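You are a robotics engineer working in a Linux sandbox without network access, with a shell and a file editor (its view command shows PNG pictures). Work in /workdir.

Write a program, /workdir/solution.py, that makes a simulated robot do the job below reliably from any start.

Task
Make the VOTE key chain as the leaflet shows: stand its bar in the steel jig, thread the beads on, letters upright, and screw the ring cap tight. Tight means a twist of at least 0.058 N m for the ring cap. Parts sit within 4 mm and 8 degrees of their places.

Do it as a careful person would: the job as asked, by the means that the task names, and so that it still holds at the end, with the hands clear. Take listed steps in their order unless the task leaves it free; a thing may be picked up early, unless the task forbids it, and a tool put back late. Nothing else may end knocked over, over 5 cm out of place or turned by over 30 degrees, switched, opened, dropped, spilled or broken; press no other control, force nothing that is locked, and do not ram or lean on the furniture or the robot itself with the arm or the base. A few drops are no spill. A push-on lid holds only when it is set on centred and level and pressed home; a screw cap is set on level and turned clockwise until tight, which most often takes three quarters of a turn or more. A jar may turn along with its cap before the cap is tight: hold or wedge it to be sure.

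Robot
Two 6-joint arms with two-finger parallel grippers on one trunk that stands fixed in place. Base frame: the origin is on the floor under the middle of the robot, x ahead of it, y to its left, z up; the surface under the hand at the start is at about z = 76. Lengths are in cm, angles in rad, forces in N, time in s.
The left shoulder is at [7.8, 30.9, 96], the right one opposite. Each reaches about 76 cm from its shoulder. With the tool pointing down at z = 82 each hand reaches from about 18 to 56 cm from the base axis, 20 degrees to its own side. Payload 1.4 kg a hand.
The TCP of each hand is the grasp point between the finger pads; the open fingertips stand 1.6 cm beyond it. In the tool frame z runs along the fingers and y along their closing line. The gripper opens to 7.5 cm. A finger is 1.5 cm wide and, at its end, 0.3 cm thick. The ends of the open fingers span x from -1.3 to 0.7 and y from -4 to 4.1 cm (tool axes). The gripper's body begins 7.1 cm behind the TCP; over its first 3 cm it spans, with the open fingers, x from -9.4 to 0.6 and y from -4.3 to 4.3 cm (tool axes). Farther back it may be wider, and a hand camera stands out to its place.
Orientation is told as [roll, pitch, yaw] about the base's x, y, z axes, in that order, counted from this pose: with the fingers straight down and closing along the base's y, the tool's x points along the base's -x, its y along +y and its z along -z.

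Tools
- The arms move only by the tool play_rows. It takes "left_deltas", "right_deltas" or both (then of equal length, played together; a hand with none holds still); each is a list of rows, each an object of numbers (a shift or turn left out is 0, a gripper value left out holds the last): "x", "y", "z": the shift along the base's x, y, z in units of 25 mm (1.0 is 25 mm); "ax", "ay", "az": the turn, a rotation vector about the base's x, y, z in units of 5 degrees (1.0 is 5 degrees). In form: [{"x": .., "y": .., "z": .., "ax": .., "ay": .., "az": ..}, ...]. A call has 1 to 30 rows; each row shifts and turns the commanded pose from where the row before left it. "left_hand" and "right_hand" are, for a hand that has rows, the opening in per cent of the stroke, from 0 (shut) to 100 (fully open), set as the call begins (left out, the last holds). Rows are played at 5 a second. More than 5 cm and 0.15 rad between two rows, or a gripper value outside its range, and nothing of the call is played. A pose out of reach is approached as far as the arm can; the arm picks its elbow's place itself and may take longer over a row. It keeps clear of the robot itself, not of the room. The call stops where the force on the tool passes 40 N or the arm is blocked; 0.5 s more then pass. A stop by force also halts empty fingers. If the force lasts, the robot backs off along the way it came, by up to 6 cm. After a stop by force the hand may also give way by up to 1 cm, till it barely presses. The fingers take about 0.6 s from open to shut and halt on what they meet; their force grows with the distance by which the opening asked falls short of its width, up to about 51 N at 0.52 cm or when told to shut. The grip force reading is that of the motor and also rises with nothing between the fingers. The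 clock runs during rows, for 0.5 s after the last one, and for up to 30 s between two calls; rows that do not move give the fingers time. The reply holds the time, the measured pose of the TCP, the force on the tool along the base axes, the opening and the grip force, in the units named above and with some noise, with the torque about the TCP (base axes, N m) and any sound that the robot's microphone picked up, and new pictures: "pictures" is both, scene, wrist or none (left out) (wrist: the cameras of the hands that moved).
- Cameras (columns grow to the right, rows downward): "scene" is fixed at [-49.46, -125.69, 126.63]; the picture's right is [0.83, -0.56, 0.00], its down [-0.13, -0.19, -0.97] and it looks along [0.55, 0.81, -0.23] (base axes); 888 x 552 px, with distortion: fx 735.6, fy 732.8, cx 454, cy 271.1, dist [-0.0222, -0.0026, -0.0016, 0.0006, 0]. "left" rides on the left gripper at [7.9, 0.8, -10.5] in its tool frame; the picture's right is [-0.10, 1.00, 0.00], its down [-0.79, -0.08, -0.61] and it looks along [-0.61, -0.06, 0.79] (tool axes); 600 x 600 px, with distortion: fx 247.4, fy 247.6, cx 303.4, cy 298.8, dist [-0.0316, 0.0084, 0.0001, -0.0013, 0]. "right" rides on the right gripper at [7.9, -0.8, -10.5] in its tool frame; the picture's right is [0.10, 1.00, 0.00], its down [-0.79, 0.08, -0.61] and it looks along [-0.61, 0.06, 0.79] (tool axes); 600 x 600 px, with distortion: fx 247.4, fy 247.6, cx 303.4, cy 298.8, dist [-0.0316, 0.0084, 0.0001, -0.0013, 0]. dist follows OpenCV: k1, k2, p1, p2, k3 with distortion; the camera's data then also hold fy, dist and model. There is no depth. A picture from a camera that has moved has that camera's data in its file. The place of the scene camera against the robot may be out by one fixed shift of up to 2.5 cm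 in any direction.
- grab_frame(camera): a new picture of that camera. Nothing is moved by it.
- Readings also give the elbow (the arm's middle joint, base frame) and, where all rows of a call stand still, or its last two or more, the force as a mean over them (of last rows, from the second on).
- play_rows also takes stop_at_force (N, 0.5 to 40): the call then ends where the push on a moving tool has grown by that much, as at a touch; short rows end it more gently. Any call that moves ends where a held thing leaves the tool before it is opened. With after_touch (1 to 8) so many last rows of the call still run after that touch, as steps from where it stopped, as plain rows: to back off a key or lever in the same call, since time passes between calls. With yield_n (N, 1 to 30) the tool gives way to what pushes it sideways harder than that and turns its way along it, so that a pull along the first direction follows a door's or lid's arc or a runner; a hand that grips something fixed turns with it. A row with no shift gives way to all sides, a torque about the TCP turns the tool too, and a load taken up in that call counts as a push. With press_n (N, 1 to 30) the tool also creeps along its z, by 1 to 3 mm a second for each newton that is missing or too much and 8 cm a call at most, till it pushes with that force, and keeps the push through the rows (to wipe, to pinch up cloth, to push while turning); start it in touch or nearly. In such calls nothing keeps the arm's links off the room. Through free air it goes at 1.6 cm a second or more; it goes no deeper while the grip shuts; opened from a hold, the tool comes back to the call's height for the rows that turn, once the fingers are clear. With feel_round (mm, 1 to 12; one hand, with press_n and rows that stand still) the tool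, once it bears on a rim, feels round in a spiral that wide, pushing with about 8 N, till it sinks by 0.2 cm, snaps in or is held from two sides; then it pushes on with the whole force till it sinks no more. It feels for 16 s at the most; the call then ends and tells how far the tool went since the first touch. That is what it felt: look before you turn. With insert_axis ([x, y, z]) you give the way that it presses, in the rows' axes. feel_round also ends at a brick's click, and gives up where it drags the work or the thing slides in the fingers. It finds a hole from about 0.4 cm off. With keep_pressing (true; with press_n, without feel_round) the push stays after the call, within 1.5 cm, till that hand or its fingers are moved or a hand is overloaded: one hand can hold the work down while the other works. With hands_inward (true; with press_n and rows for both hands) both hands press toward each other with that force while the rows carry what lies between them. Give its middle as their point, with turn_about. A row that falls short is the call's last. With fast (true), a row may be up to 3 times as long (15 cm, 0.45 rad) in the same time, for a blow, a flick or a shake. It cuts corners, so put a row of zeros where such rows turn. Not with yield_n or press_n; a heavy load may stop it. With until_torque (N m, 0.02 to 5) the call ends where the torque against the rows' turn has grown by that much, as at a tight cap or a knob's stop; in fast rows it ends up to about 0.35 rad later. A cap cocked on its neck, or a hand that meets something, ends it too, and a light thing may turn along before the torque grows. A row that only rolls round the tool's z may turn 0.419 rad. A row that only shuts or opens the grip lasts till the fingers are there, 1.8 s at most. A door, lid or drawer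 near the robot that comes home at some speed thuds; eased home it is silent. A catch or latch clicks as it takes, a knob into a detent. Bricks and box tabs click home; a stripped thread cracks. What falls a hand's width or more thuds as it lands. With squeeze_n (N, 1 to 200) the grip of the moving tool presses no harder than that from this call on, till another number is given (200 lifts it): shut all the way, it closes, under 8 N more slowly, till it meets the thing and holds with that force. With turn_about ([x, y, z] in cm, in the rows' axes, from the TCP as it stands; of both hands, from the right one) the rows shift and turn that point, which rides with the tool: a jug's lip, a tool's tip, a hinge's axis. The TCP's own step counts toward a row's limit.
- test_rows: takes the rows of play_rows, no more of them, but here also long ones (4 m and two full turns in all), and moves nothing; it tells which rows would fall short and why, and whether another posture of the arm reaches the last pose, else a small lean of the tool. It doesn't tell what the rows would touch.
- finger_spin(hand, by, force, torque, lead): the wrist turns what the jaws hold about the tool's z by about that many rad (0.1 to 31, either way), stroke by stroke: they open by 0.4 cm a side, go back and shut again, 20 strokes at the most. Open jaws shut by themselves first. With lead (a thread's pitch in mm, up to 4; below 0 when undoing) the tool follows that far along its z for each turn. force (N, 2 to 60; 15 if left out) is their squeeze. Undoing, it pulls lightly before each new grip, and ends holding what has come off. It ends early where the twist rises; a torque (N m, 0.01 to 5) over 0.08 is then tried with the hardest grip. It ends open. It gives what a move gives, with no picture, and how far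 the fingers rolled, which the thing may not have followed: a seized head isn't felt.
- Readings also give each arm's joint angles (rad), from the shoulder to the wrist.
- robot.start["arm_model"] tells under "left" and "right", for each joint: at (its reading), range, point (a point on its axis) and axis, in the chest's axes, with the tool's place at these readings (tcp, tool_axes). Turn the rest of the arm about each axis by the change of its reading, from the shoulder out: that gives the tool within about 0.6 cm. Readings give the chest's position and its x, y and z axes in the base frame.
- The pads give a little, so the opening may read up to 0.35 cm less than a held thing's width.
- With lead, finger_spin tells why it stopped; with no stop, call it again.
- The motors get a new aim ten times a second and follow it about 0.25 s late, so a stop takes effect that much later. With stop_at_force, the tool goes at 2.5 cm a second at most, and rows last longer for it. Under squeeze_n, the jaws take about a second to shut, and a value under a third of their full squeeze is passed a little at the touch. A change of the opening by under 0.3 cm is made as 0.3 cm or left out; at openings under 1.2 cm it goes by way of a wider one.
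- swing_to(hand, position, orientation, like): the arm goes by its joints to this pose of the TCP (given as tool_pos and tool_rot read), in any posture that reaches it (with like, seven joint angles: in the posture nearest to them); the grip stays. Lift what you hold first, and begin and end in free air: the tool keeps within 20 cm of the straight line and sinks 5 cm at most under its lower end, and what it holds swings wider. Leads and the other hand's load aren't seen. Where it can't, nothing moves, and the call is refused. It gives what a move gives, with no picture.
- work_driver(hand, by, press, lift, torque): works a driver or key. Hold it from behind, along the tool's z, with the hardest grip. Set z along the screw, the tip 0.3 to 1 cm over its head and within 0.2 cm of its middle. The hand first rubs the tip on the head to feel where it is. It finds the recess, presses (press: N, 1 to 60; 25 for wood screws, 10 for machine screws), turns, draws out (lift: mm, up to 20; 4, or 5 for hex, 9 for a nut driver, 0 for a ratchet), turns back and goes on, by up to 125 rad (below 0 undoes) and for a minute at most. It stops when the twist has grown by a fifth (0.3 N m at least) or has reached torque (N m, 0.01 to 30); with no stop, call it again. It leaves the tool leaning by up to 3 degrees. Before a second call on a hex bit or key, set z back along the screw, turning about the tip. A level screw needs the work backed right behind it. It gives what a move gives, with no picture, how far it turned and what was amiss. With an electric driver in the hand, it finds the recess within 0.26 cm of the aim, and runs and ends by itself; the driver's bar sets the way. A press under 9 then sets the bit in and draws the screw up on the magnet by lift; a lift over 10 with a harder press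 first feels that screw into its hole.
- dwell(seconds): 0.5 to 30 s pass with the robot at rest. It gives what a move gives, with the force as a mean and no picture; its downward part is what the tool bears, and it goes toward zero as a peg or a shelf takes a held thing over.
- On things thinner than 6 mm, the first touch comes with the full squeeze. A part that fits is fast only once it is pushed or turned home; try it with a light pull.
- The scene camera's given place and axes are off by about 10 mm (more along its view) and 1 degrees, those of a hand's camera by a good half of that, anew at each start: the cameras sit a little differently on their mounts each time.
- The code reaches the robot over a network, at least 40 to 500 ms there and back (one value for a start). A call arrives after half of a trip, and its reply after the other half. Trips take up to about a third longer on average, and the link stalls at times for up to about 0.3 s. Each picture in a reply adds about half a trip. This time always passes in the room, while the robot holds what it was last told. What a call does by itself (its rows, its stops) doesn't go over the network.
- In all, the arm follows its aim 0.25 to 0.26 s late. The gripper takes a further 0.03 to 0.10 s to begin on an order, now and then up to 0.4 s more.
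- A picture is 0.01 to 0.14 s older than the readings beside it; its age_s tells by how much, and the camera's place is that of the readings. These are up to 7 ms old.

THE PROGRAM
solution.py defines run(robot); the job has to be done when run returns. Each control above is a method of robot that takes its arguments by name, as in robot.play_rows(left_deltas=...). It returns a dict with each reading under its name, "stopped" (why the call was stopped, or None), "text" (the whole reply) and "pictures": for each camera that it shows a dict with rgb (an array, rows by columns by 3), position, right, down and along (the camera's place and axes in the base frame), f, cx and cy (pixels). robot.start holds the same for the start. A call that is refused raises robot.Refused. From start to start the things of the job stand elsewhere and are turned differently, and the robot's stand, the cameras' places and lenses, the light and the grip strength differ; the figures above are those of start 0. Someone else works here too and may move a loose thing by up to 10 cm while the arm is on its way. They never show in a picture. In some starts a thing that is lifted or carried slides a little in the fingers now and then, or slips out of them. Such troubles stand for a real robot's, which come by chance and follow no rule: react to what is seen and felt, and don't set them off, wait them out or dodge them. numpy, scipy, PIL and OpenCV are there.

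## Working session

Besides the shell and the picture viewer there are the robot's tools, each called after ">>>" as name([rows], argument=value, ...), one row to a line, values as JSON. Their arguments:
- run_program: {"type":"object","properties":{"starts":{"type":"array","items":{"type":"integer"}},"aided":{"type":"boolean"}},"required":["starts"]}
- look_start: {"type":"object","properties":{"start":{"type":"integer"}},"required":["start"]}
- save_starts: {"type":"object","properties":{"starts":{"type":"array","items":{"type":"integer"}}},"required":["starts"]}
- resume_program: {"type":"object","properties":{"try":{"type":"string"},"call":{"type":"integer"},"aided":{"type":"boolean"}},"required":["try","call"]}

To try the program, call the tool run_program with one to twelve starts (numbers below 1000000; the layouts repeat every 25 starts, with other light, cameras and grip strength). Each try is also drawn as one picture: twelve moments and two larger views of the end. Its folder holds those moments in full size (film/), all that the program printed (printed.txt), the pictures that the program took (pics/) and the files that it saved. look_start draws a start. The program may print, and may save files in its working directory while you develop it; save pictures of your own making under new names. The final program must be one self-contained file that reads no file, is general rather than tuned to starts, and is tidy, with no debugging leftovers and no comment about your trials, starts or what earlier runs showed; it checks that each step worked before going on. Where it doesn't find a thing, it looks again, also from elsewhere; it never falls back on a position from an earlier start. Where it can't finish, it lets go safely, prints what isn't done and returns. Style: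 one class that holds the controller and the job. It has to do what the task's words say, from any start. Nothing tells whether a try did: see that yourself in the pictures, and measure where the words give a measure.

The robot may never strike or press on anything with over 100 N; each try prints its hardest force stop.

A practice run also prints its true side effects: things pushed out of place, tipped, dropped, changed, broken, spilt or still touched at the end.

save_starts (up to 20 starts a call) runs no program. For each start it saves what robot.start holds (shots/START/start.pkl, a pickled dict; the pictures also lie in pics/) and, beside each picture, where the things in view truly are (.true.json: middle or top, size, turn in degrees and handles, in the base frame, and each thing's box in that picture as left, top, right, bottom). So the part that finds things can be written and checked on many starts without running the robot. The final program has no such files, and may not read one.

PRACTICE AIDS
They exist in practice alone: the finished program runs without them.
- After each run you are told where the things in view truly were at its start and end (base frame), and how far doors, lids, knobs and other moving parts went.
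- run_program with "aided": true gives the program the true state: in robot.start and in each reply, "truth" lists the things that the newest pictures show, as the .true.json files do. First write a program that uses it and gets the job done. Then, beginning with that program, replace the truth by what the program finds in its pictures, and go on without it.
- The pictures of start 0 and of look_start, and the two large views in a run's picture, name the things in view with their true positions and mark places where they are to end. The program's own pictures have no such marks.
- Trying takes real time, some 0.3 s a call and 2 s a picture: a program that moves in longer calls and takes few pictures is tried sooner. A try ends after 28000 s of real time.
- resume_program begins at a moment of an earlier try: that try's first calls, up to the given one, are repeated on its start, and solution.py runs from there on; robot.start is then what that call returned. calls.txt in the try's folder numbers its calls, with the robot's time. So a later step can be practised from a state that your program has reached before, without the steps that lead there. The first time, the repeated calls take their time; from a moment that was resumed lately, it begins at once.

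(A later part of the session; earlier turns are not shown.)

```bash
cd /workdir; cat dev/p1*.py dev/p2.py 2>/dev/null | head -700; ls dev
```

```text
"""Assembles the VOTE key chain: bar into the jig, six beads on, ring cap screwed tight.

Lengths are in cm and angles in rad. A pose is a 4 x 4 matrix in the base frame.
"""
import collections
import functools
import itertools
from types import SimpleNamespace as Record

import cv2
import numpy as np
from scipy import ndimage, stats
from scipy.sparse import csgraph
from scipy.spatial import distance
from scipy.spatial.transform import Rotation

HANDS = ("right", "left")
OTHER = {"right": "left", "left": "right"}
SIDE = {"right": -1.0, "left": 1.0}
UP = np.array([0.0, 0.0, 1.0])
DOWN = np.diag([-1.0, 1.0, -1.0])
rad = np.radians
norm = np.linalg.norm

# The arms: link lengths, the wrist's centre in the tool frame and the joints' ranges.
UPPER_ARM, FOREARM, FOREARM_BEND, WRIST_LINK, SHOULDER_OUT = 26.4, 25.225, 0.2402, 7.4, 2.0
WRIST = np.array([-4.42, 0.0, -16.63])
JOINT_LOW = np.array([-1.7, -1.536, 0.42, -1.536, -1.536, -2.059])
JOINT_HIGH = np.array([1.7, 2.059, 3.054, 1.536, 1.536, 2.059])
# Near full stretch the elbow's angle changes fast, so the room that it has left counts for less.
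LOW_WEIGHT = np.array([1.0, 1.0, 0.35, 1.0, 1.0, 1.0])
# About how far each joint moves the hand for a radian.
LEVERS = np.array([55.0, 55.0, 45.0, 25.0, 20.0, 12.0])
# How far an arm's errors may go: six joint offsets, and its camera's turn and shift.
ARM_ERROR = np.r_[rad([1.2, 0.7, 0.6, 2.0, 1.5, 2.5]), rad([0.5] * 3), [0.6] * 3]
ARM_NOISE = np.r_[rad([0.1] * 3), [0.06] * 3]
# A finger in the tool frame: z, its back edge's x, its front edge's x and its thickness there.
FINGER = np.array([[1.6, -0.45, 0.55, 0.3], [1.0, -0.85, 0.8, 0.4], [0.0, -1.6, 0.85, 0.55], [-1.3, -2.5, 0.95, 0.85],
                   [-4.8, -5.2, 1.25, 2.5], [-6.2, -9.4, 1.3, 2.5]])
# The gripper's stroke, its squeeze (N) and the twist (N m) that shows the cap to be tight.
STROKE, SQUEEZE, TWIST = 7.5, 35.0, 0.08
# How high the hand arrives over a part, and a part over its mate.
HOVER, APPROACH = 4.5, 2.0
BEADS = ["first round", "E", "T", "O", "V", "last round"]
ORDER = ["bar"] + BEADS + ["cap"]
TABLE = 76.0
BENCH, TILE = ((28.0, -42.0), (68.0, 42.0)), 5.2
# Where the right and the left hand look from at first: x, y, z, and yaw and pitch in degrees.
SCAN = [((36, -30, 97, 0, 20), (34, 30, 97, 0, 20)), ((43, -24, 95, 60, 10), (42, 22, 95, -65, 12)),
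        ((41, -32, 94, -20, 3), (41, 4, 95, -20, 25)), ((41, -16, 94, 5, 8), (40, 16, 94, -10, 5)),
        ((41, -2, 95, 20, 22), (41, 30, 94, 25, 3)), ((39, 8, 95, 70, 30), (33, 40, 95, -35, 40)),
        ((34, -20, 95, -25, 40), (38, 20, 96, 35, 35))]


# ---------------------------------------------------------------- geometry

def rot(vector):
    return cv2.Rodrigues(np.asarray(vector, float))[0]


def rotvec(R):
    return Rotation.from_matrix(R).as_rotvec()


def rx(angle):
    return rot([angle, 0.0, 0.0])


def ry(angle):
    return rot([0.0, angle, 0.0])


def rz(angle):
    return rot([0.0, 0.0, angle])


def pose(R=None, p=(0.0, 0.0, 0.0)):
    T = np.eye(4)
    if R is not None:
        T[:3, :3] = R
    T[:3, 3] = p
    return T


def inv(T):
    return pose(T[:3, :3].T, -T[:3, :3].T @ T[:3, 3])


def apply(T, points):
    return np.asarray(points, float) @ T[:3, :3].T + T[:3, 3]


def unit(v):
    return v / (norm(v, axis=-1, keepdims=True) + 1e-12)


def shifted(T, by):
    return pose(T[:3, :3], T[:3, 3] + by)


def nudged(T, step):
    """T turned about its own origin by step[:3] and shifted by step[3:]."""
    return pose(rot(step[:3]) @ T[:3, :3], T[:3, 3] + step[3:])


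def between(A, B):
    """The step that nudges A onto B."""
    return np.r_[rotvec(B[:3, :3] @ A[:3, :3].T), B[:3, 3] - A[:3, 3]]


def aim(yaw, pitch):
    """The tool's axes, leaning by pitch from straight down with its fingers toward yaw."""
    return rz(yaw) @ ry(-pitch) @ DOWN


def wrap(angle, period=2 * np.pi):
    return (angle + period / 2) % period - period / 2


def heading(v):
    return np.arctan2(v[1], v[0])


def dip(v):
    return np.arcsin(-unit(v)[2])


def angle_between(a, b):
    return np.arccos(np.clip(unit(a) @ unit(b), -1.0, 1.0))


def turn_onto(a, b):
    """The smallest rotation that takes direction a to direction b."""
    return rot(unit(np.cross(a, b)) * angle_between(a, b))


# ---------------------------------------------------------------- the arms

def shoulder(hand):
    return np.array([6.0, 30.0 * SIDE[hand], 96.0])


def joints_for(T, hand):
    """The joint angles that put the tool at T, or None beyond the arm's length."""
    wrist = apply(T, WRIST) - shoulder(hand)
    swing = heading(wrist)
    M = rz(-swing) @ T[:3, :3] @ DOWN
    slope = np.pi + np.arctan2(M[0, 2], M[2, 2])
    out = np.hypot(wrist[0], wrist[1]) - SHOULDER_OUT - WRIST_LINK * np.sin(slope)
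    up = wrist[2] - WRIST_LINK * np.cos(slope)
    cosine = (out ** 2 + up ** 2 - UPPER_ARM ** 2 - FOREARM ** 2) / (2 * UPPER_ARM * FOREARM)
    if abs(cosine) > 1:
        return None
    bend = np.arccos(cosine)
    lift = np.arctan2(out, up) - np.arctan2(FOREARM * np.sin(bend), UPPER_ARM + FOREARM * cosine)
    elbow = bend + FOREARM_BEND
    return np.array([swing, lift, elbow, slope - lift - elbow,
                     np.arcsin(np.clip(-M[1, 2], -1, 1)), -np.arctan2(M[1, 0], M[1, 1])])


def arm_chain(q, hand):
    """The shoulder, elbow, forearm's end and wrist centre, and the tool's pose, at these joint angles."""
    Z = rz(q[0])
    slopes = np.array([np.pi / 2, q[1], q[1] + q[2] - FOREARM_BEND, q[1] + q[2] + q[3]])
    lengths = np.array([SHOULDER_OUT, UPPER_ARM, FOREARM, WRIST_LINK])
    links = np.c_[lengths * np.sin(slopes), np.zeros(4), lengths * np.cos(slopes)]
    points = shoulder(hand) + np.cumsum(links, axis=0) @ Z.T
    R = Z @ ry(slopes[3] - np.pi) @ rx(q[4]) @ rz(-q[5]) @ DOWN
    return points, pose(R, points[3] - R @ WRIST)


def joint_error(q, hand, error):
    """What the joints truly stand beyond their readings: their offsets, and their sag under the arm's weight."""
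    (root, elbow, forearm, wrist), T = arm_chain(q, hand)
    palm, slope = apply(T, [-4.4, 0.0, -11.0]), q[1] + q[2] + q[3]
    out, side = np.array([np.cos(q[0]), np.sin(q[0]), 0.0]), np.array([-np.sin(q[0]), np.cos(q[0]), 0.0])
    shoulder_sag = 0.0033 * (elbow - root) + 0.0015 * (forearm - root) + 0.0022 * (wrist - root) + 0.0026 * (palm - root)
    pitch_sag = 0.028 * (palm - forearm) + 0.024 * (wrist - forearm)
    side_sag = 0.056 * (palm - wrist) @ side * np.cos(slope)
    return error[:6] + rad([0.0, shoulder_sag @ out, 0.0, pitch_sag @ out, side_sag, 0.0])


def reading_pose(reply, hand):
    return pose(Rotation.from_euler("xyz", reply[hand + "_tool_rot"]).as_matrix() @ DOWN, reply[hand + "_tool_pos"])


# ---------------------------------------------------------------- cameras

def camera_pose(picture):
    u, _, v = np.linalg.svd(np.array([picture["right"], picture["down"], picture["along"]], float).T)
    return pose(u @ v, picture["position"])


def lens_of(picture):
    K = np.array([[picture["f"], 0, picture["cx"]], [0, picture.get("fy", picture["f"]), picture["cy"]], [0, 0, 1.0]])
    return K, np.array(picture.get("dist", np.zeros(5)), float)


def to_pixels(view, local):
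    """Pixels of points given in the camera's frame; points behind it land far outside the picture."""
    K, (k1, k2, p1, p2, _) = view.lens
    depth = np.maximum(local[..., 2], 1e-3)
    x, y = np.clip(local[..., 0] / depth, -3, 3), np.clip(local[..., 1] / depth, -3, 3)
    r2 = x * x + y * y
    radial = 1 + r2 * (k1 + k2 * r2)
    u = x * radial + 2 * p1 * x * y + p2 * (r2 + 2 * x * x)
    v = y * radial + 2 * p2 * x * y + p1 * (r2 + 2 * y * y)
    return np.stack([K[0, 0] * u + K[0, 2], K[1, 1] * v + K[1, 2]], axis=-1)


def project(view, points):
    return to_pixels(view, (np.asarray(points, float) - view.T[:3, 3]) @ view.T[:3, :3])


def rays(view, pixels):
    """Unit rays through pixels, in the camera's frame."""
    flat = cv2.undistortPoints(np.asarray(pixels, float).reshape(-1, 1, 2), *view.lens)[:, 0]
    return unit(np.c_[flat, np.ones(len(flat))])


def sample(image, pixels):
    """The image's values at any array of pixels, read between them; 0 outside."""
    flat = pixels.reshape(-1, 2).astype(np.float32)
    count = len(flat)
    flat = np.pad(flat, ((0, -count % 256), (0, 0))).reshape(-1, 256, 2)
    values = cv2.remap(image, flat, None, cv2.INTER_LINEAR)
    return values.reshape((-1,) + image.shape[2:])[:count].reshape(pixels.shape[:-1] + image.shape[2:])


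def find_features(view):
    sift = cv2.SIFT_create(1300, contrastThreshold=0.015, enable_precise_upscale=True)
    grey = cv2.cvtColor(view.rgb, cv2.COLOR_RGB2GRAY)
    points, descriptors = sift.detectAndCompute(grey, cv2.erode(np.uint8(view.clear > 0.5), np.ones((19, 19))))
    if len(points) < 8:
        return None
    return rays(view, [k.pt for k in points]), np.sqrt(descriptors / descriptors.sum(1, keepdims=True))


def match_features(a, b):
    """The rays of the features that two views share, or None where they share too few."""
    if a.features is None or b.features is None or norm(a.T[:3, 3] - b.T[:3, 3]) < 1.5:
        return None
    alike = a.features[1] @ b.features[1].T
    rows, best, back = np.arange(len(alike)), alike.argmax(1), alike.argmax(0)
    first = alike[rows, best]
    alike[rows, best] = 0
    good = (back[best] == rows) & (1 - first < 0.6 * (1 - alike.max(1)))
    return (a.features[0][good], b.features[0][best[good]]) if good.sum() >= 12 else None


def epipolar(Ta, Tb, rays_a, rays_b):
    """By how many pixels paired rays miss each other, and how nudging either camera changes that."""
    a, b, base = rays_a @ Ta[:3, :3].T, rays_b @ Tb[:3, :3].T, Tb[:3, 3] - Ta[:3, 3]
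    normal, ta, bt = np.cross(a, b), np.cross(base, a), np.cross(b, base)
    scale = np.sqrt((ta ** 2).sum(1) + (bt ** 2).sum(1) + 1e-4)[:, None]
    miss = (normal @ base)[:, None] / scale
    by_shift = (normal - miss * (np.cross(a, ta) + np.cross(bt, b)) / scale) / scale
    return 250 * miss[:, 0], 250 * np.hstack([np.cross(a, bt) / scale, -by_shift, np.cross(b, ta) / scale, by_shift])


def robust_normal(miss, slope, spread):
    """Normal equations that discount misses well over spread."""
    weight = 1 / (1 + (miss / spread) ** 2) ** 2 / (2 * spread) ** 2
    return slope.T @ (slope * weight[:, None]), slope.T @ (weight * miss)


def expected_camera(view, error):
    """Where an arm with these errors holds the camera of a view."""
    tool = arm_chain(view.q + joint_error(view.q, view.hand, error), view.hand)[1]
    return tool @ nudged(view.mount, error[6:])


def adjust(views, pairs, errors, spreads):
    """Bundle adjustment: refines the views' poses and both arms' errors, in place."""
    count, size = len(views), len(ARM_ERROR)
    start = {hand: 6 * count + size * k for k, hand in enumerate(HANDS)}
    slopes = []
    for view in views:
        expected = expected_camera(view, errors[view.hand])
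        tried = [between(expected, expected_camera(view, errors[view.hand] + 1e-4 * e)) / 1e-4 for e in np.eye(size)]
        slopes.append(np.hstack([np.eye(6), -np.array(tried).T]))
    for spread in spreads:
        H, g = np.zeros((6 * count + 2 * size,) * 2), np.zeros(6 * count + 2 * size)
        for i, j, rays_i, rays_j in pairs:
            block, pull = robust_normal(*epipolar(views[i].T, views[j].T, rays_i, rays_j), spread)
            at = np.r_[6 * i:6 * i + 6, 6 * j:6 * j + 6]
            H[np.ix_(at, at)] += block
            g[at] += pull
        for i, (view, J) in enumerate(zip(views, slopes)):
            at = np.r_[6 * i:6 * i + 6, start[view.hand]:start[view.hand] + size]
            H[np.ix_(at, at)] += J.T @ (J / ARM_NOISE[:, None] ** 2)
            g[at] += J.T @ (between(expected_camera(view, errors[view.hand]), view.T) / ARM_NOISE ** 2)
        for hand in HANDS:
            at = np.arange(start[hand], start[hand] + size)
            H[at, at] += ARM_ERROR ** -2
            g[at] += errors[hand] / ARM_ERROR ** 2
        step = -np.linalg.solve(H, g)
        for i, view in enumerate(views):
            view.T = nudged(view.T, step[6 * i:6 * i + 6])
        for hand in HANDS:
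            errors[hand] = errors[hand] + step[start[hand]:start[hand] + size]

# ---------------------------------------------------------------- the parts
# A bead's frame lies in its middle with z up its hole, the bar's and the cap's under their feet with the ring in
# the xz plane, and the board's and the jig's in the middle of their tops with x along them.

CUBE, BALL, BALL_HALF, BORE, SINK = 0.85, 0.9, 0.7, 0.26, 0.06
BOARD, JIG, SOCKET, SOCKET_DEPTH = (25.0, 10.0, 0.8), (8.0, 6.0, 2.2), 0.66, 1.4
LEAFLET, LEAFLET_LEAN, BLOCK, BLOCK_AT = (42.0, 30.4), rad(18), (3.3, 3.3, 1.2), (-9.8, -2.6, 0.0)
PEGS = [(x, y, 0.0) for x in (9.8, 3.4, -3.0) for y in (-2.6, 2.6)] + [(-9.8, 2.6, 0.0)]
FOOT, BAR_LENGTH, SHAFT = (1.2, 1.2, 2.4), 12.8, 0.2
BARREL, BARREL_LENGTH, DOME, RING, RING_HEIGHT, WIRE = 0.64, 1.1, 0.92, 1.35, 2.8, 0.13
# How far the cap sinks over the bar's tip by itself, how much farther when screwed, and how much a turn.
CAP_MOUTH, THREAD, PITCH = 0.55, 0.28, 0.07
# Boxes (middle, size) that cover each kind of part.
SOLIDS = {"cube": [((0, 0, 0), (1.7, 1.7, 1.7))], "jig": [((0, 0, -JIG[2] / 2), JIG)],
          "round": [((0, 0, 0), (1.6, 1.6, 0.8)), ((0, 0, 0), (1.1, 1.1, 1.4))],
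          "bar": [((0, 0, FOOT[2] / 2), FOOT), ((0, 0, BAR_LENGTH / 2), (0.5, 0.5, BAR_LENGTH))],
          "cap": [((0, 0, 0.7), (1.3, 1.3, 1.4)), ((0, 0, RING_HEIGHT), (3.0, 0.25, 3.0))]}
# The letters' outlines, anticlockwise, and whether they are lighter (1) or darker (-1) than their beads.
OVAL = np.array([(np.cos(a), np.sin(a)) for a in np.arange(12) * np.pi / 6])
LETTERS = {
    "T": (1, [[(-.15, -.6), (.15, -.6), (.15, .26), (.5, .26), (.5, .6), (-.5, .6), (-.5, .26), (-.15, .26)]]),
    "V": (1, [[(-.15, -.6), (.15, -.6), (.56, .6), (.26, .6), (0, -.23), (-.26, .6), (-.56, .6)]]),
    "E": (-1, [[(-.38, -.55), (.4, -.55), (.4, -.33), (-.13, -.33), (-.13, -.11), (.33, -.11), (.33, .11),
                (-.13, .11), (-.13, .33), (.4, .33), (.4, .55), (-.38, .55)]]),
    "O": (-1, [OVAL * 0.58, OVAL[::-1] * 0.35])}


def kind_of(name):
    return "cube" if name in LETTERS else name.split()[-1]


def half_height(bead):
    return CUBE if bead in LETTERS else BALL_HALF


def seat_height(name):
    """How high a part's frame lies over the bar's underside once it is put on."""
    if name not in BEADS:
        return {"bar": 0.0, "cap": BAR_LENGTH - CAP_MOUTH}[name]
    return FOOT[2] + sum(2 * half_height(below) for below in BEADS[:BEADS.index(name)]) + half_height(name)


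def corners_of(name):
    signs = np.array(list(itertools.product((-0.5, 0.5), (-0.5, 0.5), np.linspace(-0.5, 0.5, 5))))
    return np.vstack([signs * size + centre for centre, size in SOLIDS[kind_of(name)]])


# A model is a function of the eye's place in the part's frame. It gives the edges seen from there, as rows of
< truncated lines 351-378 >
...or si, sj in itertools.product((-1, 1), repeat=2):
            seen = int(si * (eye[i] - centre[i]) > half[i]) + int(sj * (eye[j] - centre[j]) > half[j])
            if seen:
                middle, way = centre.copy(), np.eye(3)[k] * (half[k] - 2 * rounding)
                middle[[i, j]] += si * (half[i] - 0.3 * rounding), sj * (half[j] - 0.3 * rounding)
                inside = centre + (seen == 2) * half[2] * UP
                way *= 1 if np.cross(way, inside - middle) @ (eye - middle) > 0 else -1
                weights = rim if seen == 1 else (0.0, brim[1]) if k == 2 else brim
                rows.append(edge(middle - way, middle + way, gap, *weights))
    return rows


def rod_edges(eye, low, high, radius, gap):
    """The two sides of a round rod on the z axis."""
    side = radius * unit(np.cross(UP, eye))
    return [edge(s * side + low * UP, s * side + high * UP, gap) for s in (-1, 1)]


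@functools.cache
def cube_faces(letter):
    """Each face's normal and the edges of what is on it."""
    light, loops = LETTERS[letter]
    faces = [(s * UP, circle(s * (CUBE - SINK) * UP, s * UP, BORE, 10, -1.5, 0.0)) for s in (-1, 1)]
    for k in range(4):
        R = rz(k * np.pi / 2)
        strokes = [outline(np.c_[np.full(len(loop), CUBE), loop] @ R.T, 0.2, light, 0.0) for loop in loops]
        faces.append((R[:, 0], np.vstack(strokes)))
    return faces


def blank_model(eye):
    return np.vstack(box_edges(eye, (0, 0, 0), [2 * CUBE] * 3, 0.28, rounding=0.13))


def cube_model(letter, eye):
    faces = [rows for normal, rows in cube_faces(letter) if normal @ unit(eye - CUBE * normal) > 0.2]
    return np.vstack(faces + [blank_model(eye)])


def lump_model(eye):
    return circle(np.zeros(3), eye, 0.93, 20)


def round_model(eye):
    rim = circle(np.zeros(3), eye, BALL, 32)
    rows = [rim[np.abs(rim[:, 2]) < BALL_HALF]]
    for s in (-1, 1):
        flat = circle(s * BALL_HALF * UP, s * UP, np.sqrt(BALL ** 2 - BALL_HALF ** 2), 16)
        rows.append(flat[(flat[:, :2] @ eye[:2] + flat[:, 2] * eye[2]) * np.sign(s * eye[2]) < 0])
        if s * unit(eye)[2] > 0.25:
            rows.append(circle(s * (BALL_HALF - SINK) * UP, s * UP, BORE, 12, -2.0, 0.0))
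    return np.vstack(rows)


def cap_model(eye):
    wire = circle(RING_HEIGHT * UP, (0, 1, 0), RING, 28)
    wire = wire[wire[:, 2] > RING_HEIGHT - RING + 0.1]
    rows = rod_edges(eye, 0.05, BARREL_LENGTH, BARREL, 0.25)
    for s in (-1, 1):
        side = wire.copy()
        side[:, :3] += s * WIRE * unit(np.cross(wire[:, 3:6], eye - wire[:, :3]))
        side[:, 7] = 0.7
        rows.append(side)
    rim, dome = circle(np.zeros(3), UP, BARREL - 0.02, 16), circle(DOME * UP, eye - DOME * UP, BARREL, 16)
    rows += [rim if eye[2] < 0 else rim[rim[:, :2] @ eye[:2] > 0], dome[dome[:, 2] > DOME + 0.05]]
    if unit(eye)[2] < -0.25:
        rows.append(circle(0.05 * UP, -UP, 0.22, 8, -1.0, 0.0))
    return np.vstack(rows)


def bar_model(hidden, eye, covered=FOOT[2]):
    """The bar with its foot hidden up to that height, and its shaft up to covered."""
    rows = rod_edges(eye, covered + 0.2, BAR_LENGTH - 0.15, SHAFT, 0.4)
    tip = circle((BAR_LENGTH - SHAFT) * UP, eye - BAR_LENGTH * UP, SHAFT, 12, 0.0, 2.0)
    rows.append(tip[tip[:, 2] > BAR_LENGTH - SHAFT])
    if hidden < FOOT[2]:
        size = (FOOT[0], FOOT[1], FOOT[2] - hidden)
        rows += box_edges(eye, (0, 0, (hidden + FOOT[2]) / 2), size, 0.2, (-0.9, 0.1), (0.0, 0.1), 0.04)
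    return np.vstack(rows)


def stack_model(beads, covered, eye):
    """The bar's upper end and, counting for less, the beads near it: pairs of model and pose on the bar."""
    rows = [bar_model(FOOT[2], eye, covered)]
    for model, T in beads:
        part = model(apply(inv(T), eye))
        rows.append(np.c_[apply(T, part[:, :3]), part[:, 3:6] @ T[:3, :3].T, 0.3 * part[:, 6:]])
    return np.vstack(rows)


def jig_model(eye, empty=True):
    rows = box_edges(eye, (0, 0, -JIG[2] / 2), JIG, 0.5, brim=(0.0, 1.0), rounding=0.12)
    rows = [part for part in rows if part[:, 2].max() > -0.2]
    square = SOCKET * np.array([(1, 1, 0), (-1, 1, 0), (-1, -1, 0), (1, -1, 0)])
    return np.vstack(rows + [outline(square, 0.25, -1.5, 0.5)] * empty)


def board_model(eye):
    return np.vstack(box_edges(eye, (0, 0, -BOARD[2] / 2), BOARD, 0.6, (-0.5, 0.5), (1.0, 0.0), 0.1))


def block_model(eye):
    return np.vstack(box_edges(eye, BLOCK_AT + BLOCK[2] / 2 * UP, BLOCK, 0.4, brim=(0.0, 1.0), rounding=0.12))


def leaflet_model(eye):
    """The sheet and its dark picture, in a frame on its foot with x toward its back."""
    half, height = LEAFLET[0] / 2, LEAFLET[1]
    sheet = [(0, half, 0.4), (0, -half, 0.4), (0, -half, height), (0, half, height)]
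    picture = [(0, -5.45, 1.7), (0, -14.55, 1.7), (0, -14.55, 8.4), (0, -5.45, 8.4)]
    return np.vstack([outline(sheet, 1.5, 0.0, 0.3), outline(picture, 0.6, -1.0, 0.0)])


def model_of(name):
    if name in LETTERS:
        return functools.partial(cube_model, name)
    return {"round": round_model, "cap": cap_model, "jig": jig_model, "bar": functools.partial(bar_model, 0.0)}[kind_of(name)]


# ---------------------------------------------------------------- fitting models to pictures

LOOSE, SLIDING = (0.5, 0.5, 0.5, 0.8, 0.8, 0.8), (0.0, 0.0, 0.3, 0.8, 0.8, 0.0)


def sight_axes(view, place):
    """The directions to the right, downward and away, as a view shows a place."""
    away = unit(place - view.T[:3, 3])
    right = unit(np.cross(view.T[:3, 1], away))
    return np.array([right, np.cross(away, right), away])


def extent(model, view, T):
    """The middle and the radius of a model, in its own frame."""
    points = model(apply(inv(T), view.T[:3, 3]))[:, :3]
    middle = (points.min(0) + points.max(0)) / 2
    return middle, norm(points - middle, axis=1).max()


def close_up(view, centre, reach, blur):
    """A view's surroundings of centre, squarely seen, as a field of edge directions blurred by blur."""
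    eye = view.T[:3, 3]
    far = norm(centre - eye)
    pixel = far / view.lens[0][0, 0]
    step = max(blur / 1.5, pixel / 1.6)
    x, y, z = sight_axes(view, centre)
    grid = np.arange(-int(reach / step), int(reach / step) + 1) * step
    pixels = project(view, centre + grid[None, :, None] * x + grid[:, None, None] * y).astype(np.float32)
    source = view.rgb if step < 1.2 * pixel else cv2.GaussianBlur(view.rgb, (0, 0), 0.5 * step / pixel)
    image = cv2.remap(source, pixels, None, cv2.INTER_CUBIC).astype(np.float32)
    clear = cv2.remap(view.clear, pixels, None, cv2.INTER_NEAREST)
    clear = cv2.erode(clear, np.ones((3, 3), np.uint8))
    if clear.mean() < 0.15:
        return None
    soft = max(0.45 * blur, 0.45 * pixel)
    image /= image[clear > 0].mean() + 10
    spread = np.hypot(soft, pixel) / step
    image = cv2.GaussianBlur(image, (0, 0), soft / step) - cv2.GaussianBlur(image, (0, 0), 2.3 * spread)
    gx, gy = (cv2.Sobel(image, cv2.CV_32F, *order, scale=0.31 * spread) for order in ((1, 0), (0, 1)))
    xx, yy, xy = (cv2.transform(a * b, np.full((1, 3), 1 / 3)) for a, b in ((gx, gx), (gy, gy), (gx, gy)))
    strength = np.sqrt(xx + yy) + 1e-6
    lx, ly = (cv2.transform(g, np.array([[0.3, 0.5, 0.2]])) for g in (gx, gy))
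    plain, signed = clear / (strength * (strength + 0.12)), clear / (np.hypot(lx, ly) + 0.2)
    field = cv2.merge([(xx - yy) * plain, 2 * xy * plain, lx * signed, ly * signed])
    if blur > pixel:
        field = cv2.GaussianBlur(field, (0, 0), 0.6 * blur / step)
    return Record(field=field, clear=clear, eye=eye, axes=np.array([x, y, z]), focal=far / step,
                  middle=(len(grid) - 1) / 2, weight=1 / (far + 5))


def agreement(model, patches, T, Rs, ps):
    """How well the model agrees with the close-ups, from about -1 to 1, at each of many poses near T."""
    total, mass = np.zeros(len(ps)), 1e-9
    for patch in patches:
        rows = model(apply(inv(T), patch.eye))
        local = (apply(T, rows[:, :3]) - patch.eye) @ patch.axes.T
        way = rows[:, 3:6] @ (patch.axes @ T[:3, :3]).T
        flat = way[:, :2] - way[:, 2:] * local[:, :2] / local[:, 2:]
        length = norm(flat, axis=1) + 1e-9
        nx, ny = flat[:, 1] / length, -flat[:, 0] / length
        mix = np.c_[rows[:, 7] * (nx * nx - ny * ny), rows[:, 7] * 2 * nx * ny, rows[:, 6] * nx, rows[:, 6] * ny]
        spots = np.float32(rows[:, :3]) @ np.float32(patch.axes @ Rs).transpose(0, 2, 1)
        spots += np.float32((ps - patch.eye) @ patch.axes.T)[:, None]
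        pixels = spots[..., :2] * (np.float32(patch.focal) / spots[..., 2:]) + np.float32(patch.middle)
        values = cv2.remap(patch.field, pixels, None, cv2.INTER_LINEAR)
        total += patch.weight * (values.reshape(len(ps), -1) @ np.float32(mix * length[:, None]).ravel())
        seen = sample(patch.clear, local[:, :2] * patch.focal / local[:, 2:] + patch.middle)
        mass += patch.weight * (length * (np.abs(rows[:, 6]) + rows[:, 7])) @ (0.15 + 0.85 * seen)
    return total / mass


def close_ups(views, centre, reach, blur):
    return [patch for view in views if (patch := close_up(view, centre, reach, blur))]


def fit(model, views, T, sway=LOOSE, blurs=(0.2, 0.1, 0.05), trust=0.012):
    """The model's pose near T and its agreement there; sway tells how far it may well be turned and shifted from T."""
    pivot, size = extent(model, views[0], T)
    random, mean, weights = np.random.default_rng(0), np.zeros(6), np.log(16.5 / np.arange(1, 17))
    weights /= weights.sum()

    def poses(tries):
        steps = np.atleast_2d(tries) * sway
        Rs = Rotation.from_rotvec(steps[:, :3]).as_matrix() @ T[:3, :3]
        return Rs, apply(T, pivot) + steps[:, 3:] - Rs @ pivot

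    found, patches = T, []
    for blur in blurs:
        patches = close_ups(views, apply(found, pivot), 1.15 * size + 4 * blur + 0.3, blur)
        cover = np.diag(np.minimum(1.0, np.repeat([0.9 * blur / size, 0.8 * blur], 3) / (np.array(sway) + 1e-9)) ** 2)
        for _ in range(9 if blur == blurs[-1] else 6):
            steps = random.standard_normal((32, 6)) @ np.linalg.cholesky(cover + 1e-10 * np.eye(6)).T
            steps = np.vstack([steps, -steps])
            doubt = trust * np.log1p(((mean + steps) ** 2).sum(1) / 3)
            best = steps[np.argsort(doubt - agreement(model, patches, found, *poses(mean + steps)))[:len(weights)]]
            mean, cover = mean + weights @ best, 0.35 * cover + 0.65 * (best.T * weights) @ best
            found = pose(*(part[0] for part in poses(mean)))
    return found, agreement(model, patches, found, *poses(mean))[0]


def track(model, view, T, shifts, turn=(0.0, 0.0, 0.0), pivot=(0.0, 0.0, 0.0)):
    """The model's best pose within two shifts and a turn about the pivot, either way from T, and its agreement there."""
    middle, size = extent(model, view, T)
    best = np.zeros(3)
    for blur, line in ((0.1, np.linspace(-1, 1, 25)), (0.05, np.linspace(-0.12, 0.12, 13))):
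        tries = best + np.array(list(itertools.product(line, line, line[::3] if any(turn) else [0.0])))
        Rs = Rotation.from_rotvec(np.outer(tries[:, 2], turn)).as_matrix() @ T[:3, :3]
        ps = apply(T, pivot) + tries[:, :2] @ shifts - Rs @ pivot
        scores = agreement(model, close_ups([view], apply(T, middle), 1.15 * size + 1.3, blur), T, Rs, ps)
        k = np.argmax(scores - 0.1 * (tries ** 2).sum(1) - 0.03 * (np.abs(tries[:, 2]) > 1e-6))
        best = tries[k]
    return pose(Rs[k], ps[k]), scores[k]


def misplacement(view, mark, within):
    """The shift that makes a view show a mark just where it is thought to be, or None if it doesn't show it."""
    found, score = track(mark.model, view, mark.T, within * sight_axes(view, apply(mark.T, mark.point))[:2])
    return mark.T[:3, 3] - found[:3, 3] if score > 0.3 else None


def masked(view, points):
    """The view without what lies within the outline of these points."""
    clear = cv2.fillConvexPoly(view.clear.copy(), cv2.convexHull(np.int32(np.round(project(view, points)))), 0)
    return Record(**dict(vars(view), clear=clear))


def best_of(model, views, centre, turns, shifts, blur, keep, pivot=(0, 0, 0), reach=3.0):
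    """The few best poses that have one of these rotations and the pivot at one of these shifts from centre."""
    patches, found = close_ups(views, centre, reach, blur), []
    for R in turns:
        T = pose(R, centre - R @ pivot)
        scores = agreement(model, patches, T, np.broadcast_to(R, (len(shifts), 3, 3)), T[:3, 3] + shifts)
        found.append((scores.max(), shifted(T, shifts[scores.argmax()])))
    return [T for _, T in sorted(found, key=lambda pair: -pair[0])[:keep]]


def grid_of(reach, step, heights=(0.0,)):
    line = np.arange(-reach, reach + 1e-6, step)
    return np.array(list(itertools.product(line, line, heights)))


def views_of(views, centre, count, reach=1.0):
    """The nearest views that show centre unhidden, from sides as different as there are."""
    ring = centre + reach * np.vstack([np.zeros(3), np.eye(3)[:2], -np.eye(3)[:2]])
    options = [view for view in views if sample(view.clear, project(view, ring)).mean() > 0.7]
    chosen = []
    while options and len(chosen) < count:
        def cost(view):
            sight = view.T[:3, 3] - centre
            apart = min([angle_between(sight, other.T[:3, 3] - centre) for other in chosen] + [0.5])
            return np.log(norm(sight)) - apart + 2 * max(0.0, 0.45 - unit(sight)[2])
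        chosen.append(options.pop(int(np.argmin([cost(view) for view in options]))))
    return chosen


def plan_view(views, low, high, height, step, share=0.5):
    """The plane at this height from above (rows along x), white balanced, and the place of each of its pixels."""
    xs, ys = np.arange(low[0], high[0], step), np.arange(low[1], high[1], step)
    places = np.stack(np.broadcast_arrays(xs[:, None], ys[None, :], height), axis=-1)
    layers, merits = [], []
    for view in views:
        pixels = project(view, places).astype(np.float32)
        sight = view.T[:3, 3] - places
        far = norm(sight, axis=-1)
        merit = cv2.remap(view.clear, pixels, None, cv2.INTER_NEAREST) * (sight[..., 2] / far) ** 3 / far ** 2
        layers.append(cv2.remap(view.rgb, pixels, None, cv2.INTER_LINEAR) / white_of(view))
        merits.append(np.float32(merit))
    merits = np.array(merits)
    merits = np.where(merits >= share * merits.max(0), merits, 0) + 1e-12
    return sum(layer * merit[..., None] for layer, merit in zip(layers, merits)) / merits.sum(0)[..., None], places


def white_of(view):
    """The colour that the bench and the leaflet have in a view."""
    colours = view.rgb[::6, ::6][view.clear[::6, ::6] > 0].astype(np.float32)
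    light = colours.min(1)
    return np.median(colours[light >= np.percentile(light, 70)], axis=0)

__pycache__
ba.py
build.sh
cal.py
ed.py
errfit.py
fake.py
fakeall.sh
fing.py
kin.py
lg.sh
main.py
mklev.py
mont.py
off.py
offplan.py
old
ov.py
p1.py
p2.py
p2b.py
p3.py
p4.py
p5.py
p6.py
p7.py
replay.py
truecam.py
wrap.py
zoom.py
```

```bash
cd /workdir; sed -n 48,80p dev/p2.py; cat dev/p2b.py dev/p3.py
```

```text
# A model is a function of the eye's place in the part's frame. It gives the edges seen from there, as rows of
# point, direction, weight of "lighter on its left" and weight of "an edge either way".

def edge(a, b, gap, light=0.0, plain=1.0):
    a, b = np.asarray(a, float), np.asarray(b, float)
    count = max(1, round(norm(b - a) / gap))
    along = (np.arange(count)[:, None] + 0.5) / count
    return np.hstack([a + along * (b - a), np.tile(np.r_[(b - a) / count, light, plain], (count, 1))])


def outline(points, gap, light=0.0, plain=1.0):
    return np.vstack([edge(a, b, gap, light, plain) for a, b in zip(points, np.roll(points, -1, axis=0))])


def circle(centre, axis, radius, count, light=0.0, plain=1.0):
    """A circle, anticlockwise as seen from where axis points."""
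    axis = unit(np.asarray(axis, float))
    u = unit(np.cross(axis, [0.31, 0.83, 0.47]))
    v = np.cross(axis, u)
    angles = np.arange(count)[:, None] * 2 * np.pi / count
    spokes, ways = np.cos(angles) * u + np.sin(angles) * v, np.cos(angles) * v - np.sin(angles) * u
    return np.hstack([centre + radius * spokes, ways * radius * 2 * np.pi / count, np.tile([light, plain], (count, 1))])


def box_edges(eye, centre, size, gap, rim=(0.0, 1.0), brim=(0.0, 0.4), rounding=0.0):
    """A box's edges, with one pair of weights for its outline and one for edges between two faces in view."""
    half, centre, rows = np.array(size) / 2, np.array(centre, float), []
    for k, (i, j) in enumerate(((1, 2), (2, 0), (0, 1))):
        for si, sj in itertools.product((-1, 1), repeat=2):
            seen = int(si * (eye[i] - centre[i]) > half[i]) + int(sj * (eye[j] - centre[j]) > half[j])
            if seen:
                middle, way = centre.copy(), np.eye(3)[k] * (half[k] - 2 * rounding)


# ---------------------------------------------------------------- finding things on the bench

CUBE_SIDES = np.array([np.eye(3), rx(np.pi)] + [rz(k * np.pi / 2) @ rx(np.pi / 2) for k in range(4)])


def blobs(mask, places):
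    """The places (x, y) of each patch of a mask, the largest first."""
    labels, count = ndimage.label(mask)
    return sorted((places[labels == k + 1][:, :2] for k in range(count)), key=len, reverse=True)


def rectangle(points):
    """The middle, length, breadth and heading of the smallest rectangle round points."""
    middle, (a, b), angle = cv2.minAreaRect(np.float32(points))
    return np.array(middle), max(a, b), min(a, b), rad(angle) + (np.pi / 2 if b > a else 0.0)


def opened(mask, size):
    return cv2.morphologyEx(np.uint8(mask), cv2.MORPH_OPEN, np.ones((size, size), np.uint8))


def find_board(views):
    """The pose of the wooden board, or None."""
    top = TABLE + BOARD[2]
    image, places = plan_view(views, *BENCH, top, 0.2)
    wood = (image[..., 0] - image[..., 2]) / (image.sum(-1) + 0.1) > 0.1
    for patch in blobs(opened(wood, 9), places):
        middle, length, breadth, yaw = rectangle(patch)
        if abs(length - BOARD[0]) < 3 and abs(breadth - BOARD[1]) < 2.5:
            T = pose(rz(yaw), [*middle, top])
            T = fit(board_model, views_of(views, T[:3, 3], 10, 4.0), T, blurs=(0.8, 0.5, 0.3, 0.15, 0.1))[0]
            ends = [T, T @ pose(rz(np.pi))]
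            blocks = [fit(block_model, views_of(views, apply(end, BLOCK_AT), 6), end, (0, 0, 0, 0.1, 0.1, 0.1))[1]
                      for end in ends]
            return ends[int(np.argmax(blocks))]
    return None


def find_table(views):
    """A frame on the table's front edge with x away from the robot, and rows (x, y, how far it is bare all round)."""
    image, places = plan_view(views, *BENCH, TABLE, 0.25)
    light, tint = image.mean(-1), (image[..., 0] - image[..., 2]) / (image.sum(-1) + 0.1)
    labels, _ = ndimage.label(opened((light > 0.6) & (np.abs(tint) < 0.06), 5))
    bare = (labels > 0) & (np.bincount(labels.ravel())[labels] > 2400)
    front = places[bare.argmax(0), np.arange(bare.shape[1])][bare.any(0)]
    slope, start = stats.siegelslopes(front[:, 0], front[:, 1])
    room = 0.25 * ndimage.distance_transform_edt(np.pad(bare, 1))[1:-1, 1:-1]
    return pose(rz(-np.arctan(slope)), [start, 0.0, TABLE]), np.c_[places[::4, ::4, :2].reshape(-1, 2), room[::4, ::4].ravel()]


def triangulate(views, pairs):
    """The places of matched features that were seen from clearly different directions."""
    places = []
    for i, j, rays_i, rays_j in pairs:
        A, B = views[i].T, views[j].T
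        a, b, base = rays_i @ A[:3, :3].T, rays_j @ B[:3, :3].T, B[:3, 3] - A[:3, 3]
        cosine = (a * b).sum(1)
        along = (a @ base - cosine * (b @ base)) / (1 - cosine ** 2 + 1e-9)
        good = (np.abs(epipolar(A, B, rays_i, rays_j)[0]) < 0.8) & (cosine < np.cos(rad(10))) & (along > 3)
        places.append((A[:3, 3] + a * along[:, None])[good])
    return np.vstack(places)


def find_plane(points, normal, within, width):
    """The unit normal, near the given one, and the points of the plane that holds most of the points."""
    random, best = np.random.default_rng(0), points[:0]
    for a, b, c in points[random.integers(len(points), size=(600, 3))]:
        tried = unit(np.cross(b - a, c - a))
        if abs(tried @ normal) > np.cos(within):
            best = max(best, points[np.abs((points - a) @ tried) < width], key=len)
    if len(best) < 20:
        return None, best
    for _ in range(3):
        middle = best.mean(0)
        found = np.linalg.eigh(np.cov(best.T))[1][:, 0]
        best = points[np.abs((points - middle) @ found) < width]
    return found * np.sign(found @ normal), best


def find_leaflet(views, points, board):
    """The pose of the leaflet that stands behind the board, or None."""
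    behind = points - board[:3, 3]
    behind = points[(behind[:, 0] > 0) & (behind[:, 0] < 30) & (behind[:, 2] > 1) & (behind[:, 2] < 32)]
    normal, sheet = find_plane(behind, ry(LEAFLET_LEAN)[:, 0], 0.4, 0.25) if len(behind) > 20 else (None, None)
    if normal is None:
        return None
    R = rz(heading(normal)) @ ry(LEAFLET_LEAN)
    foot = sheet.mean(0) - R[:, 2] * (sheet[:, 2].mean() - TABLE) / R[2, 2]
    middle = np.array([0.0, 0.0, 10.0])
    seen = views_of(views, foot + R @ middle, 8, 4.0)
    shifts = np.outer(np.arange(-16, 16, 0.3), R[:, 1])
    T = best_of(leaflet_model, seen, foot + R @ middle, [R], shifts, 0.5, 1, middle, 38.0)[0]
    return fit(leaflet_model, seen, T, SLIDING, blurs=(0.4, 0.2))[0]


def sweep(model, views, tiles, turns, heights, blur, size):
    """Poses on square tiles of the bench where a thing of this size seems to be, the likeliest first."""
    shifts, found = grid_of(TILE / 2, blur, heights), []
    for centre in tiles:
        patches = close_ups(views_of(views, centre, 6), centre, 0.8 * TILE + size, blur)
        for R in turns if len(patches) > 1 else ():
            scores = agreement(model, patches, pose(R, centre), np.broadcast_to(R, (len(shifts), 3, 3)), centre + shifts)
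            found += [(scores[k], pose(R, centre + shifts[k])) for k in np.argsort(-scores)[:150] if scores[k] > 0.1]
    poses = []
    for _, T in sorted(found, key=lambda pair: -pair[0]):
        if all(np.hypot(*(T[:2, 3] - other[:2, 3])) > 1.3 * size for other in poses):
            poses.append(T)
    return poses


def best_fit(model, views, options, **how):
    return max((fit(model, views, T, **how) for T in options), key=lambda found: found[1], default=(None, -1.0))


def find_jig(views, tiles, empty=True):
    model, turns = functools.partial(jig_model, empty=empty), [rz(a) for a in rad(np.arange(0, 180, 15))]
    options = sweep(model, views, tiles, turns, (TABLE + JIG[2] - tiles[0][2],), 0.5, 5.0)[:3]
    fits = [fit(model, views_of(views, T[:3, 3], 7, 2.0), T, SLIDING, blurs=(0.4, 0.2, 0.1, 0.06)) for T in options]
    return max(fits, key=lambda found: found[1], default=(None, -1.0))


def colour_at(views, centre):
    """The white-balanced colour of a bead's body at centre."""
    colours = []
    for view in views:
        spots = [circle(centre, view.T[:3, 3] - centre, radius, 16)[:, :3] for radius in (0.4, 0.65)]
        colours.append(sample(view.rgb, project(view, np.vstack(spots))) / white_of(view))
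    return np.vstack(colours)


def kinds_for(colours):
    """The kinds of part that may show these colours."""
    red, green, blue = (colours / (colours.sum(1, keepdims=True) + 0.05)).T
    if np.mean((red > 0.5) & (green < 0.26)) > 0.25:
        return ["T"]
    if np.mean(blue > 0.43) > 0.25:
        return ["V"]
    if np.mean(colours.max(1) < 0.22) > 0.45:
        return ["bar", "O", "E"]
    return ["E"] if np.mean(blue < 0.16) > 0.4 else ["round", "O", "cap", "E"]


def search(name, views, centre):
    """The pose of a part that lies, stands or leans with its body near centre, and how well it fits."""
    model, kind = model_of(name), kind_of(name)
    near, close = grid_of(0.4, 0.2, (-0.4, 0.0, 0.4)), grid_of(0.1, 0.1, (-0.1, 0.0, 0.1))
    if kind == "cube":
        leans = [np.eye(3)] + [rz(a) @ rx(rad(25)) @ rz(-a) for a in rad(np.arange(0, 360, 60))]
        turns = [lean @ rz(a) for lean in leans for a in rad(np.arange(0, 90, 15))]
        blanks = [fit(blank_model, views, T, blurs=(0.15,))[0] for T in best_of(blank_model, views, centre, turns, near, 0.2, 3)]
        options = [T for blank in blanks
                   for T in best_of(model, views, blank[:3, 3], blank[:3, :3] @ CUBE_SIDES, close, 0.12, 2)]
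        return best_fit(model, views, options)
    if kind == "round":
        turns = [np.eye(3)] + [rz(a) @ rx(rad(tilt)) for tilt, step in ((25, 60), (50, 30), (78, 18))
                               for a in rad(np.arange(0, 360, step))]
        options = best_of(model, views, centre, turns, grid_of(0.5, 0.1), 0.12, 4)
        return best_fit(model, views, options, sway=(0.5, 0.5, 0.5, 0.3, 0.3, 0.07), blurs=(0.12, 0.06))
    if kind == "cap":
        turns = [rz(a) @ rx(rad(tilt)) @ rz(rad(roll)) for a in rad(np.arange(0, 360, 15))
                 for tilt, roll in ((0, 0), (80, 0), (98, 0), (113, 0), (95, -25), (95, 25))]
        options = [T for body in (0.7, RING_HEIGHT)
                   for T in best_of(model, views, centre, turns, near * 1.5, 0.22, 3, body * UP, 5.0)]
        return best_fit(model, views, options)
    turns = [rz(a) for a in rad(np.arange(0, 90, 15))] + [rz(a) @ rx(np.pi / 2 + 0.04) for a in rad(np.arange(0, 360, 6))]
    model = functools.partial(bar_model, BLOCK[2])
    options = [T for body in (1.0, 1.8) for T in best_of(model, views, centre, turns, near, 0.25, 2, body * UP, 13.0)]
    return best_fit(model, views, options)


def squared_up(name, T):
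    """T without its tilt, where the part rests nearly flat on one of its faces."""
    axes = T[:3, :3].T if kind_of(name) == "cube" else T[None, :3, 2]
    axis = axes[np.abs(axes[:, 2]).argmax()]
    axis = axis * np.sign(axis[2])
    within = {"cube": 10, "round": 14}.get(kind_of(name), 5)
    return pose(turn_onto(axis, UP) @ T[:3, :3], T[:3, 3]) if angle_between(axis, UP) < rad(within) else T

# ---------------------------------------------------------------- room for the hand

def finger_section(z):
    """A finger's back edge, front edge and thickness at the tool's z."""
    return [np.interp(-z, -FINGER[:, 0], FINGER[:, k]) for k in (1, 2, 3)]


@functools.cache
def hand_shape(hand):
    """Balls (x, y, z, radius, finger) that cover a hand; finger is -1 or 1 for those that ride on one."""
    balls = []
    for z in np.r_[1.6:-0.5:-0.3, -1.0:-6.3:-0.65]:
        back, front, thick = finger_section(z)
        gap = 0.3 if z > -0.9 else 0.7
        for x in np.linspace(back, front, int((front - back) / gap) + 2):
            for y in np.linspace(0, thick, int(thick / 0.9) + 2):
                balls += [(x, side * y, z, 0.0, side) for side in (-1, 1)]
    balls += [(x, y, z, 1.0, 0) for x in np.linspace(-8.8, 0.6, 9) for y in np.linspace(-3.8, 3.8, 7)
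              for z in (-7.1, -9.4)]
    balls += [(-4.4, 0.0, z, 3.6, 0) for z in (-11.5, -13.5, -15.5)]
    balls += [(x, 0.8 * SIDE[hand], -11.5, 0.9, 0) for x in np.arange(0.0, 7.0)]
    balls += [(8.3, 0.8 * SIDE[hand], -11.0, 2.4, 0)]
    return np.array(balls)


def hand_balls(hand, T, width):
    """The centres and radii of balls that cover the hand at T and its forearm."""
    shape = hand_shape(hand)
    centres = apply(T, shape[:, :3] + np.outer(shape[:, 4], [0.0, width / 2, 0.0]))
    q = joints_for(T, hand)
    if q is None:
        return centres, shape[:, 3]
    chain = arm_chain(q, hand)[0]
    arm = np.vstack([np.linspace(chain[1], chain[2], 7), np.linspace(chain[2], chain[3], 3)])
    return np.vstack([centres, arm]), np.r_[shape[:, 3], [4.0] * 7, [4.8] * 3]


def thinned(centres, radii):
    """Fewer balls, for distances that need not be exact."""
    keep = (radii > 0) | (np.arange(len(radii)) % 5 == 0)
    return centres[keep], radii[keep]


def box(T, centre, size):
    return T @ pose(p=centre), np.array(size, float) / 2


def clearance(centres, radii, boxes, least=10.0):
    """The least gap between balls and boxes, up to least."""
    columns = np.ascontiguousarray(centres.T)
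    low, high = (columns - radii).min(1), (columns + radii).max(1)
    middles, reaches = np.array([T[:3, 3] for T, _ in boxes]).reshape(-1, 3), [half @ half for _, half in boxes]
    bounds = norm(middles - np.clip(middles, low, high), axis=1) - np.sqrt(reaches)
    for k in np.argsort(bounds):
        if bounds[k] > max(least, 0.0):
            break
        T, half = boxes[k]
        over = np.abs(T[:3, :3].T @ (columns - T[:3, 3:])) - half[:, None]
        outside = np.sqrt((np.maximum(over, 0.0) ** 2).sum(0))
        least = min(least, (outside + np.minimum(over.max(0), 0.0) - radii).min())
    return least


def cheapest_way(costs, is_free):
    """The stops that follow stop 0 on the cheapest way to stop 1 over free legs, or None if none is soon found."""
    free = set()
    for _ in range(300):
        toward, way = csgraph.dijkstra(costs, indices=1, return_predecessors=True)[1], [0]
        while toward[way[-1]] >= 0:
            way.append(toward[way[-1]])
        for leg in zip(way, way[1:]):
            if leg not in free and not is_free(*leg):
                costs[leg] = costs[leg[::-1]] = np.inf
                break
            free.add(leg)
        else:
            return way[1:] or None
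    return None


def hand_mask(lens, eye, width, size):
    """1 where a camera, at eye in a gripper's tool frame, sees past that gripper to what it holds."""
    camera, mask = Record(lens=lens, T=eye), np.ones(size, np.uint8)
    solids = [list(itertools.product((-9.4, 1.3), (-4.9, 4.9), (-6.2, -11.0))),
              list(itertools.product((-7.0, -1.5), (-3.2, 3.2), (-9.0, -15.0)))]
    for side in (-1, 1) if abs(eye[1, 3]) < 3 else (np.sign(eye[1, 3]),):
        sections = [list(itertools.product((back, front), (side * width / 2, side * (width / 2 + thick)), (z,)))
                    for z, back, front, thick in np.vstack([FINGER, [-7.6, *FINGER[-1, 1:]]])]
        solids += [a + b for a, b in zip(sections, sections[1:])]
    for corners in solids:
        if apply(inv(eye), corners)[:, 2].min() > 0.5:
            cv2.fillConvexPoly(mask, cv2.convexHull(np.int32(np.round(project(camera, corners)))), 0)
    return cv2.erode(mask, np.ones((3, 3), np.uint8))


# ---------------------------------------------------------------- ways to hold and to rest the parts

PITCHES, YAWS = rad(np.arange(-180, 180, 7.5)), rad(np.arange(0, 360, 15))


def hover_for(name):
    """How high over its hold on a part the hand may travel."""
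    return HOVER + 3.5 * (name == "bar")


def grasp(key, R, point, inside, width, spare=1.2, cost=0.0):
    """A hold with the tool's axes R and the part's point at inside in the tool frame.

    Holds that the part's symmetry makes alike have the same key.
    """
    return Record(key=key, T=pose(R, point - R @ inside), point=np.array(point, float), width=width,
                  opening=width + spare, cost=cost)


def clears_ring(option):
    """Whether fingers that hold the cap like this keep off its ring."""
    x, y, z = apply(inv(option.T), circle(RING_HEIGHT * UP, (0, 1, 0), RING, 40)[:, :3]).T
    back, front, _ = finger_section(z)
    return np.max([back - x, x - front, z - FINGER[0, 0], option.width / 2 - np.abs(y)], axis=0).min() > WIRE + 0.08


def cap_grasps():
    """Holds on the cap's barrel, across its ring from above, and on the ring's wire with one finger in the ring."""
    found = []
    for k, pitch in enumerate(PITCHES):
        if rad(70) < abs(pitch) < rad(130):
            for (j, yaw), (spare, cost) in itertools.product(enumerate(YAWS), ((1.2, 0.0), (0.6, 0.5))):
                barrel = (grasp(("barrel", k, j % 12), aim(yaw, pitch), height * UP, (0.1, 0.0, 1.2), 2 * BARREL, spare, cost)
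                          for height in (0.6, 0.45, 0.3))
                found += itertools.islice(filter(clears_ring, barrel), 1)
        elif rad(-10) < pitch < rad(50):
            how = (RING_HEIGHT * UP, (0.0, 0.0, 0.8))
            found += [grasp(("ring flat", k), aim(yaw, pitch), *how, 2 * WIRE, 1.6) for yaw in YAWS[::12]]
            found += [grasp(("ring edges", k), aim(yaw, pitch), *how, 2 * (RING + WIRE)) for yaw in YAWS[6::12]]
    for key in itertools.product(["wire"], range(-90, 91, 30), (0, 180), (-20, 0, 20), (-25, 0, 12, 25)):
        along, flip, roll, pitch = rad(key[1:])
        for side in (rz(0.0), rz(np.pi)):
            R = side @ ry(along) @ rx(np.pi / 2)
            found.append(grasp(key, R @ rx(roll) @ aim(flip, pitch), RING_HEIGHT * UP + RING * R[:, 1], (0.05, 0.0, 1.3),
                               2 * WIRE + 0.1, 0.8))
    return found


@functools.cache
def grasps_for(kind):
    if kind == "cap":
        return cap_grasps()
    found, centre = [], np.zeros(3)
    for k, pitch in enumerate(PITCHES):
        level, across = [aim(yaw, pitch) for yaw in YAWS], [rx(s * np.pi / 2) @ aim(0.0, pitch) for s in (-1, 1)]
        if kind == "cube":
            for depth, spare, cost in ((1.15, 1.2, 0.0), (1.15, 0.6, 0.5), (1.55, 0.8, 0.8), (1.85, 0.6, 1.5)):
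                how = (centre, (0.1, 0.0, depth), 2 * CUBE, spare, cost)
                found += [grasp(("letters", k), R, *how) for R in level[::6]]
                found += [grasp(("holes", s, k % 12), R, *how) for s, R in enumerate(across)]
        elif kind == "round":
            for spare, cost in ((1.2, 0.0), (0.6, 0.5)):
                found += [grasp(("waist", k), R, centre, (0.15, 0.0, 1.2), 2 * BALL, spare, cost) for R in level]
                found += [grasp(("holes",), R, centre, (0.15, 0.0, 1.25), 2 * BALL_HALF, spare, cost) for R in across]
        else:
            found += [grasp(("shaft", k, j % 6), R, 7.0 * UP, (0.0, 0.0, 0.5), 2 * SHAFT, 1.6) for j, R in enumerate(level)]
    return found


def holds_of(name, hands=HANDS, without=()):
    """The pairs of hand and kind of hold that there are for a part."""
    return {(hand, option.key) for hand in hands for option in grasps_for(kind_of(name)) if option.key[0] not in without}


def rests_for(kind):
    """The poses in which a part may be put down, over the origin."""
    if kind == "cube":
        return [pose(rz(yaw) @ side, CUBE * UP) for side in CUBE_SIDES for yaw in YAWS[:6]]
    if kind == "round":
        lying = [pose(rz(yaw) @ CUBE_SIDES[2], BALL * UP) for yaw in YAWS[:12:3]]
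        return lying + [pose(side, BALL_HALF * UP) for side in CUBE_SIDES[:2]]
    if kind == "bar":
        return [pose(rz(yaw)) @ pose(rx(np.pi / 2), (0.0, 5.0, FOOT[0] / 2)) for yaw in YAWS]
    return [pose(rz(yaw)) @ pose(rx(rad(tilt)) @ rz(rad(roll)), (0.0, 2.0, height)) for yaw in YAWS[::2]
            for tilt, roll, height in ((98, 0, 0.8), (91, 24, 0.7), (91, -24, 0.7))]
```

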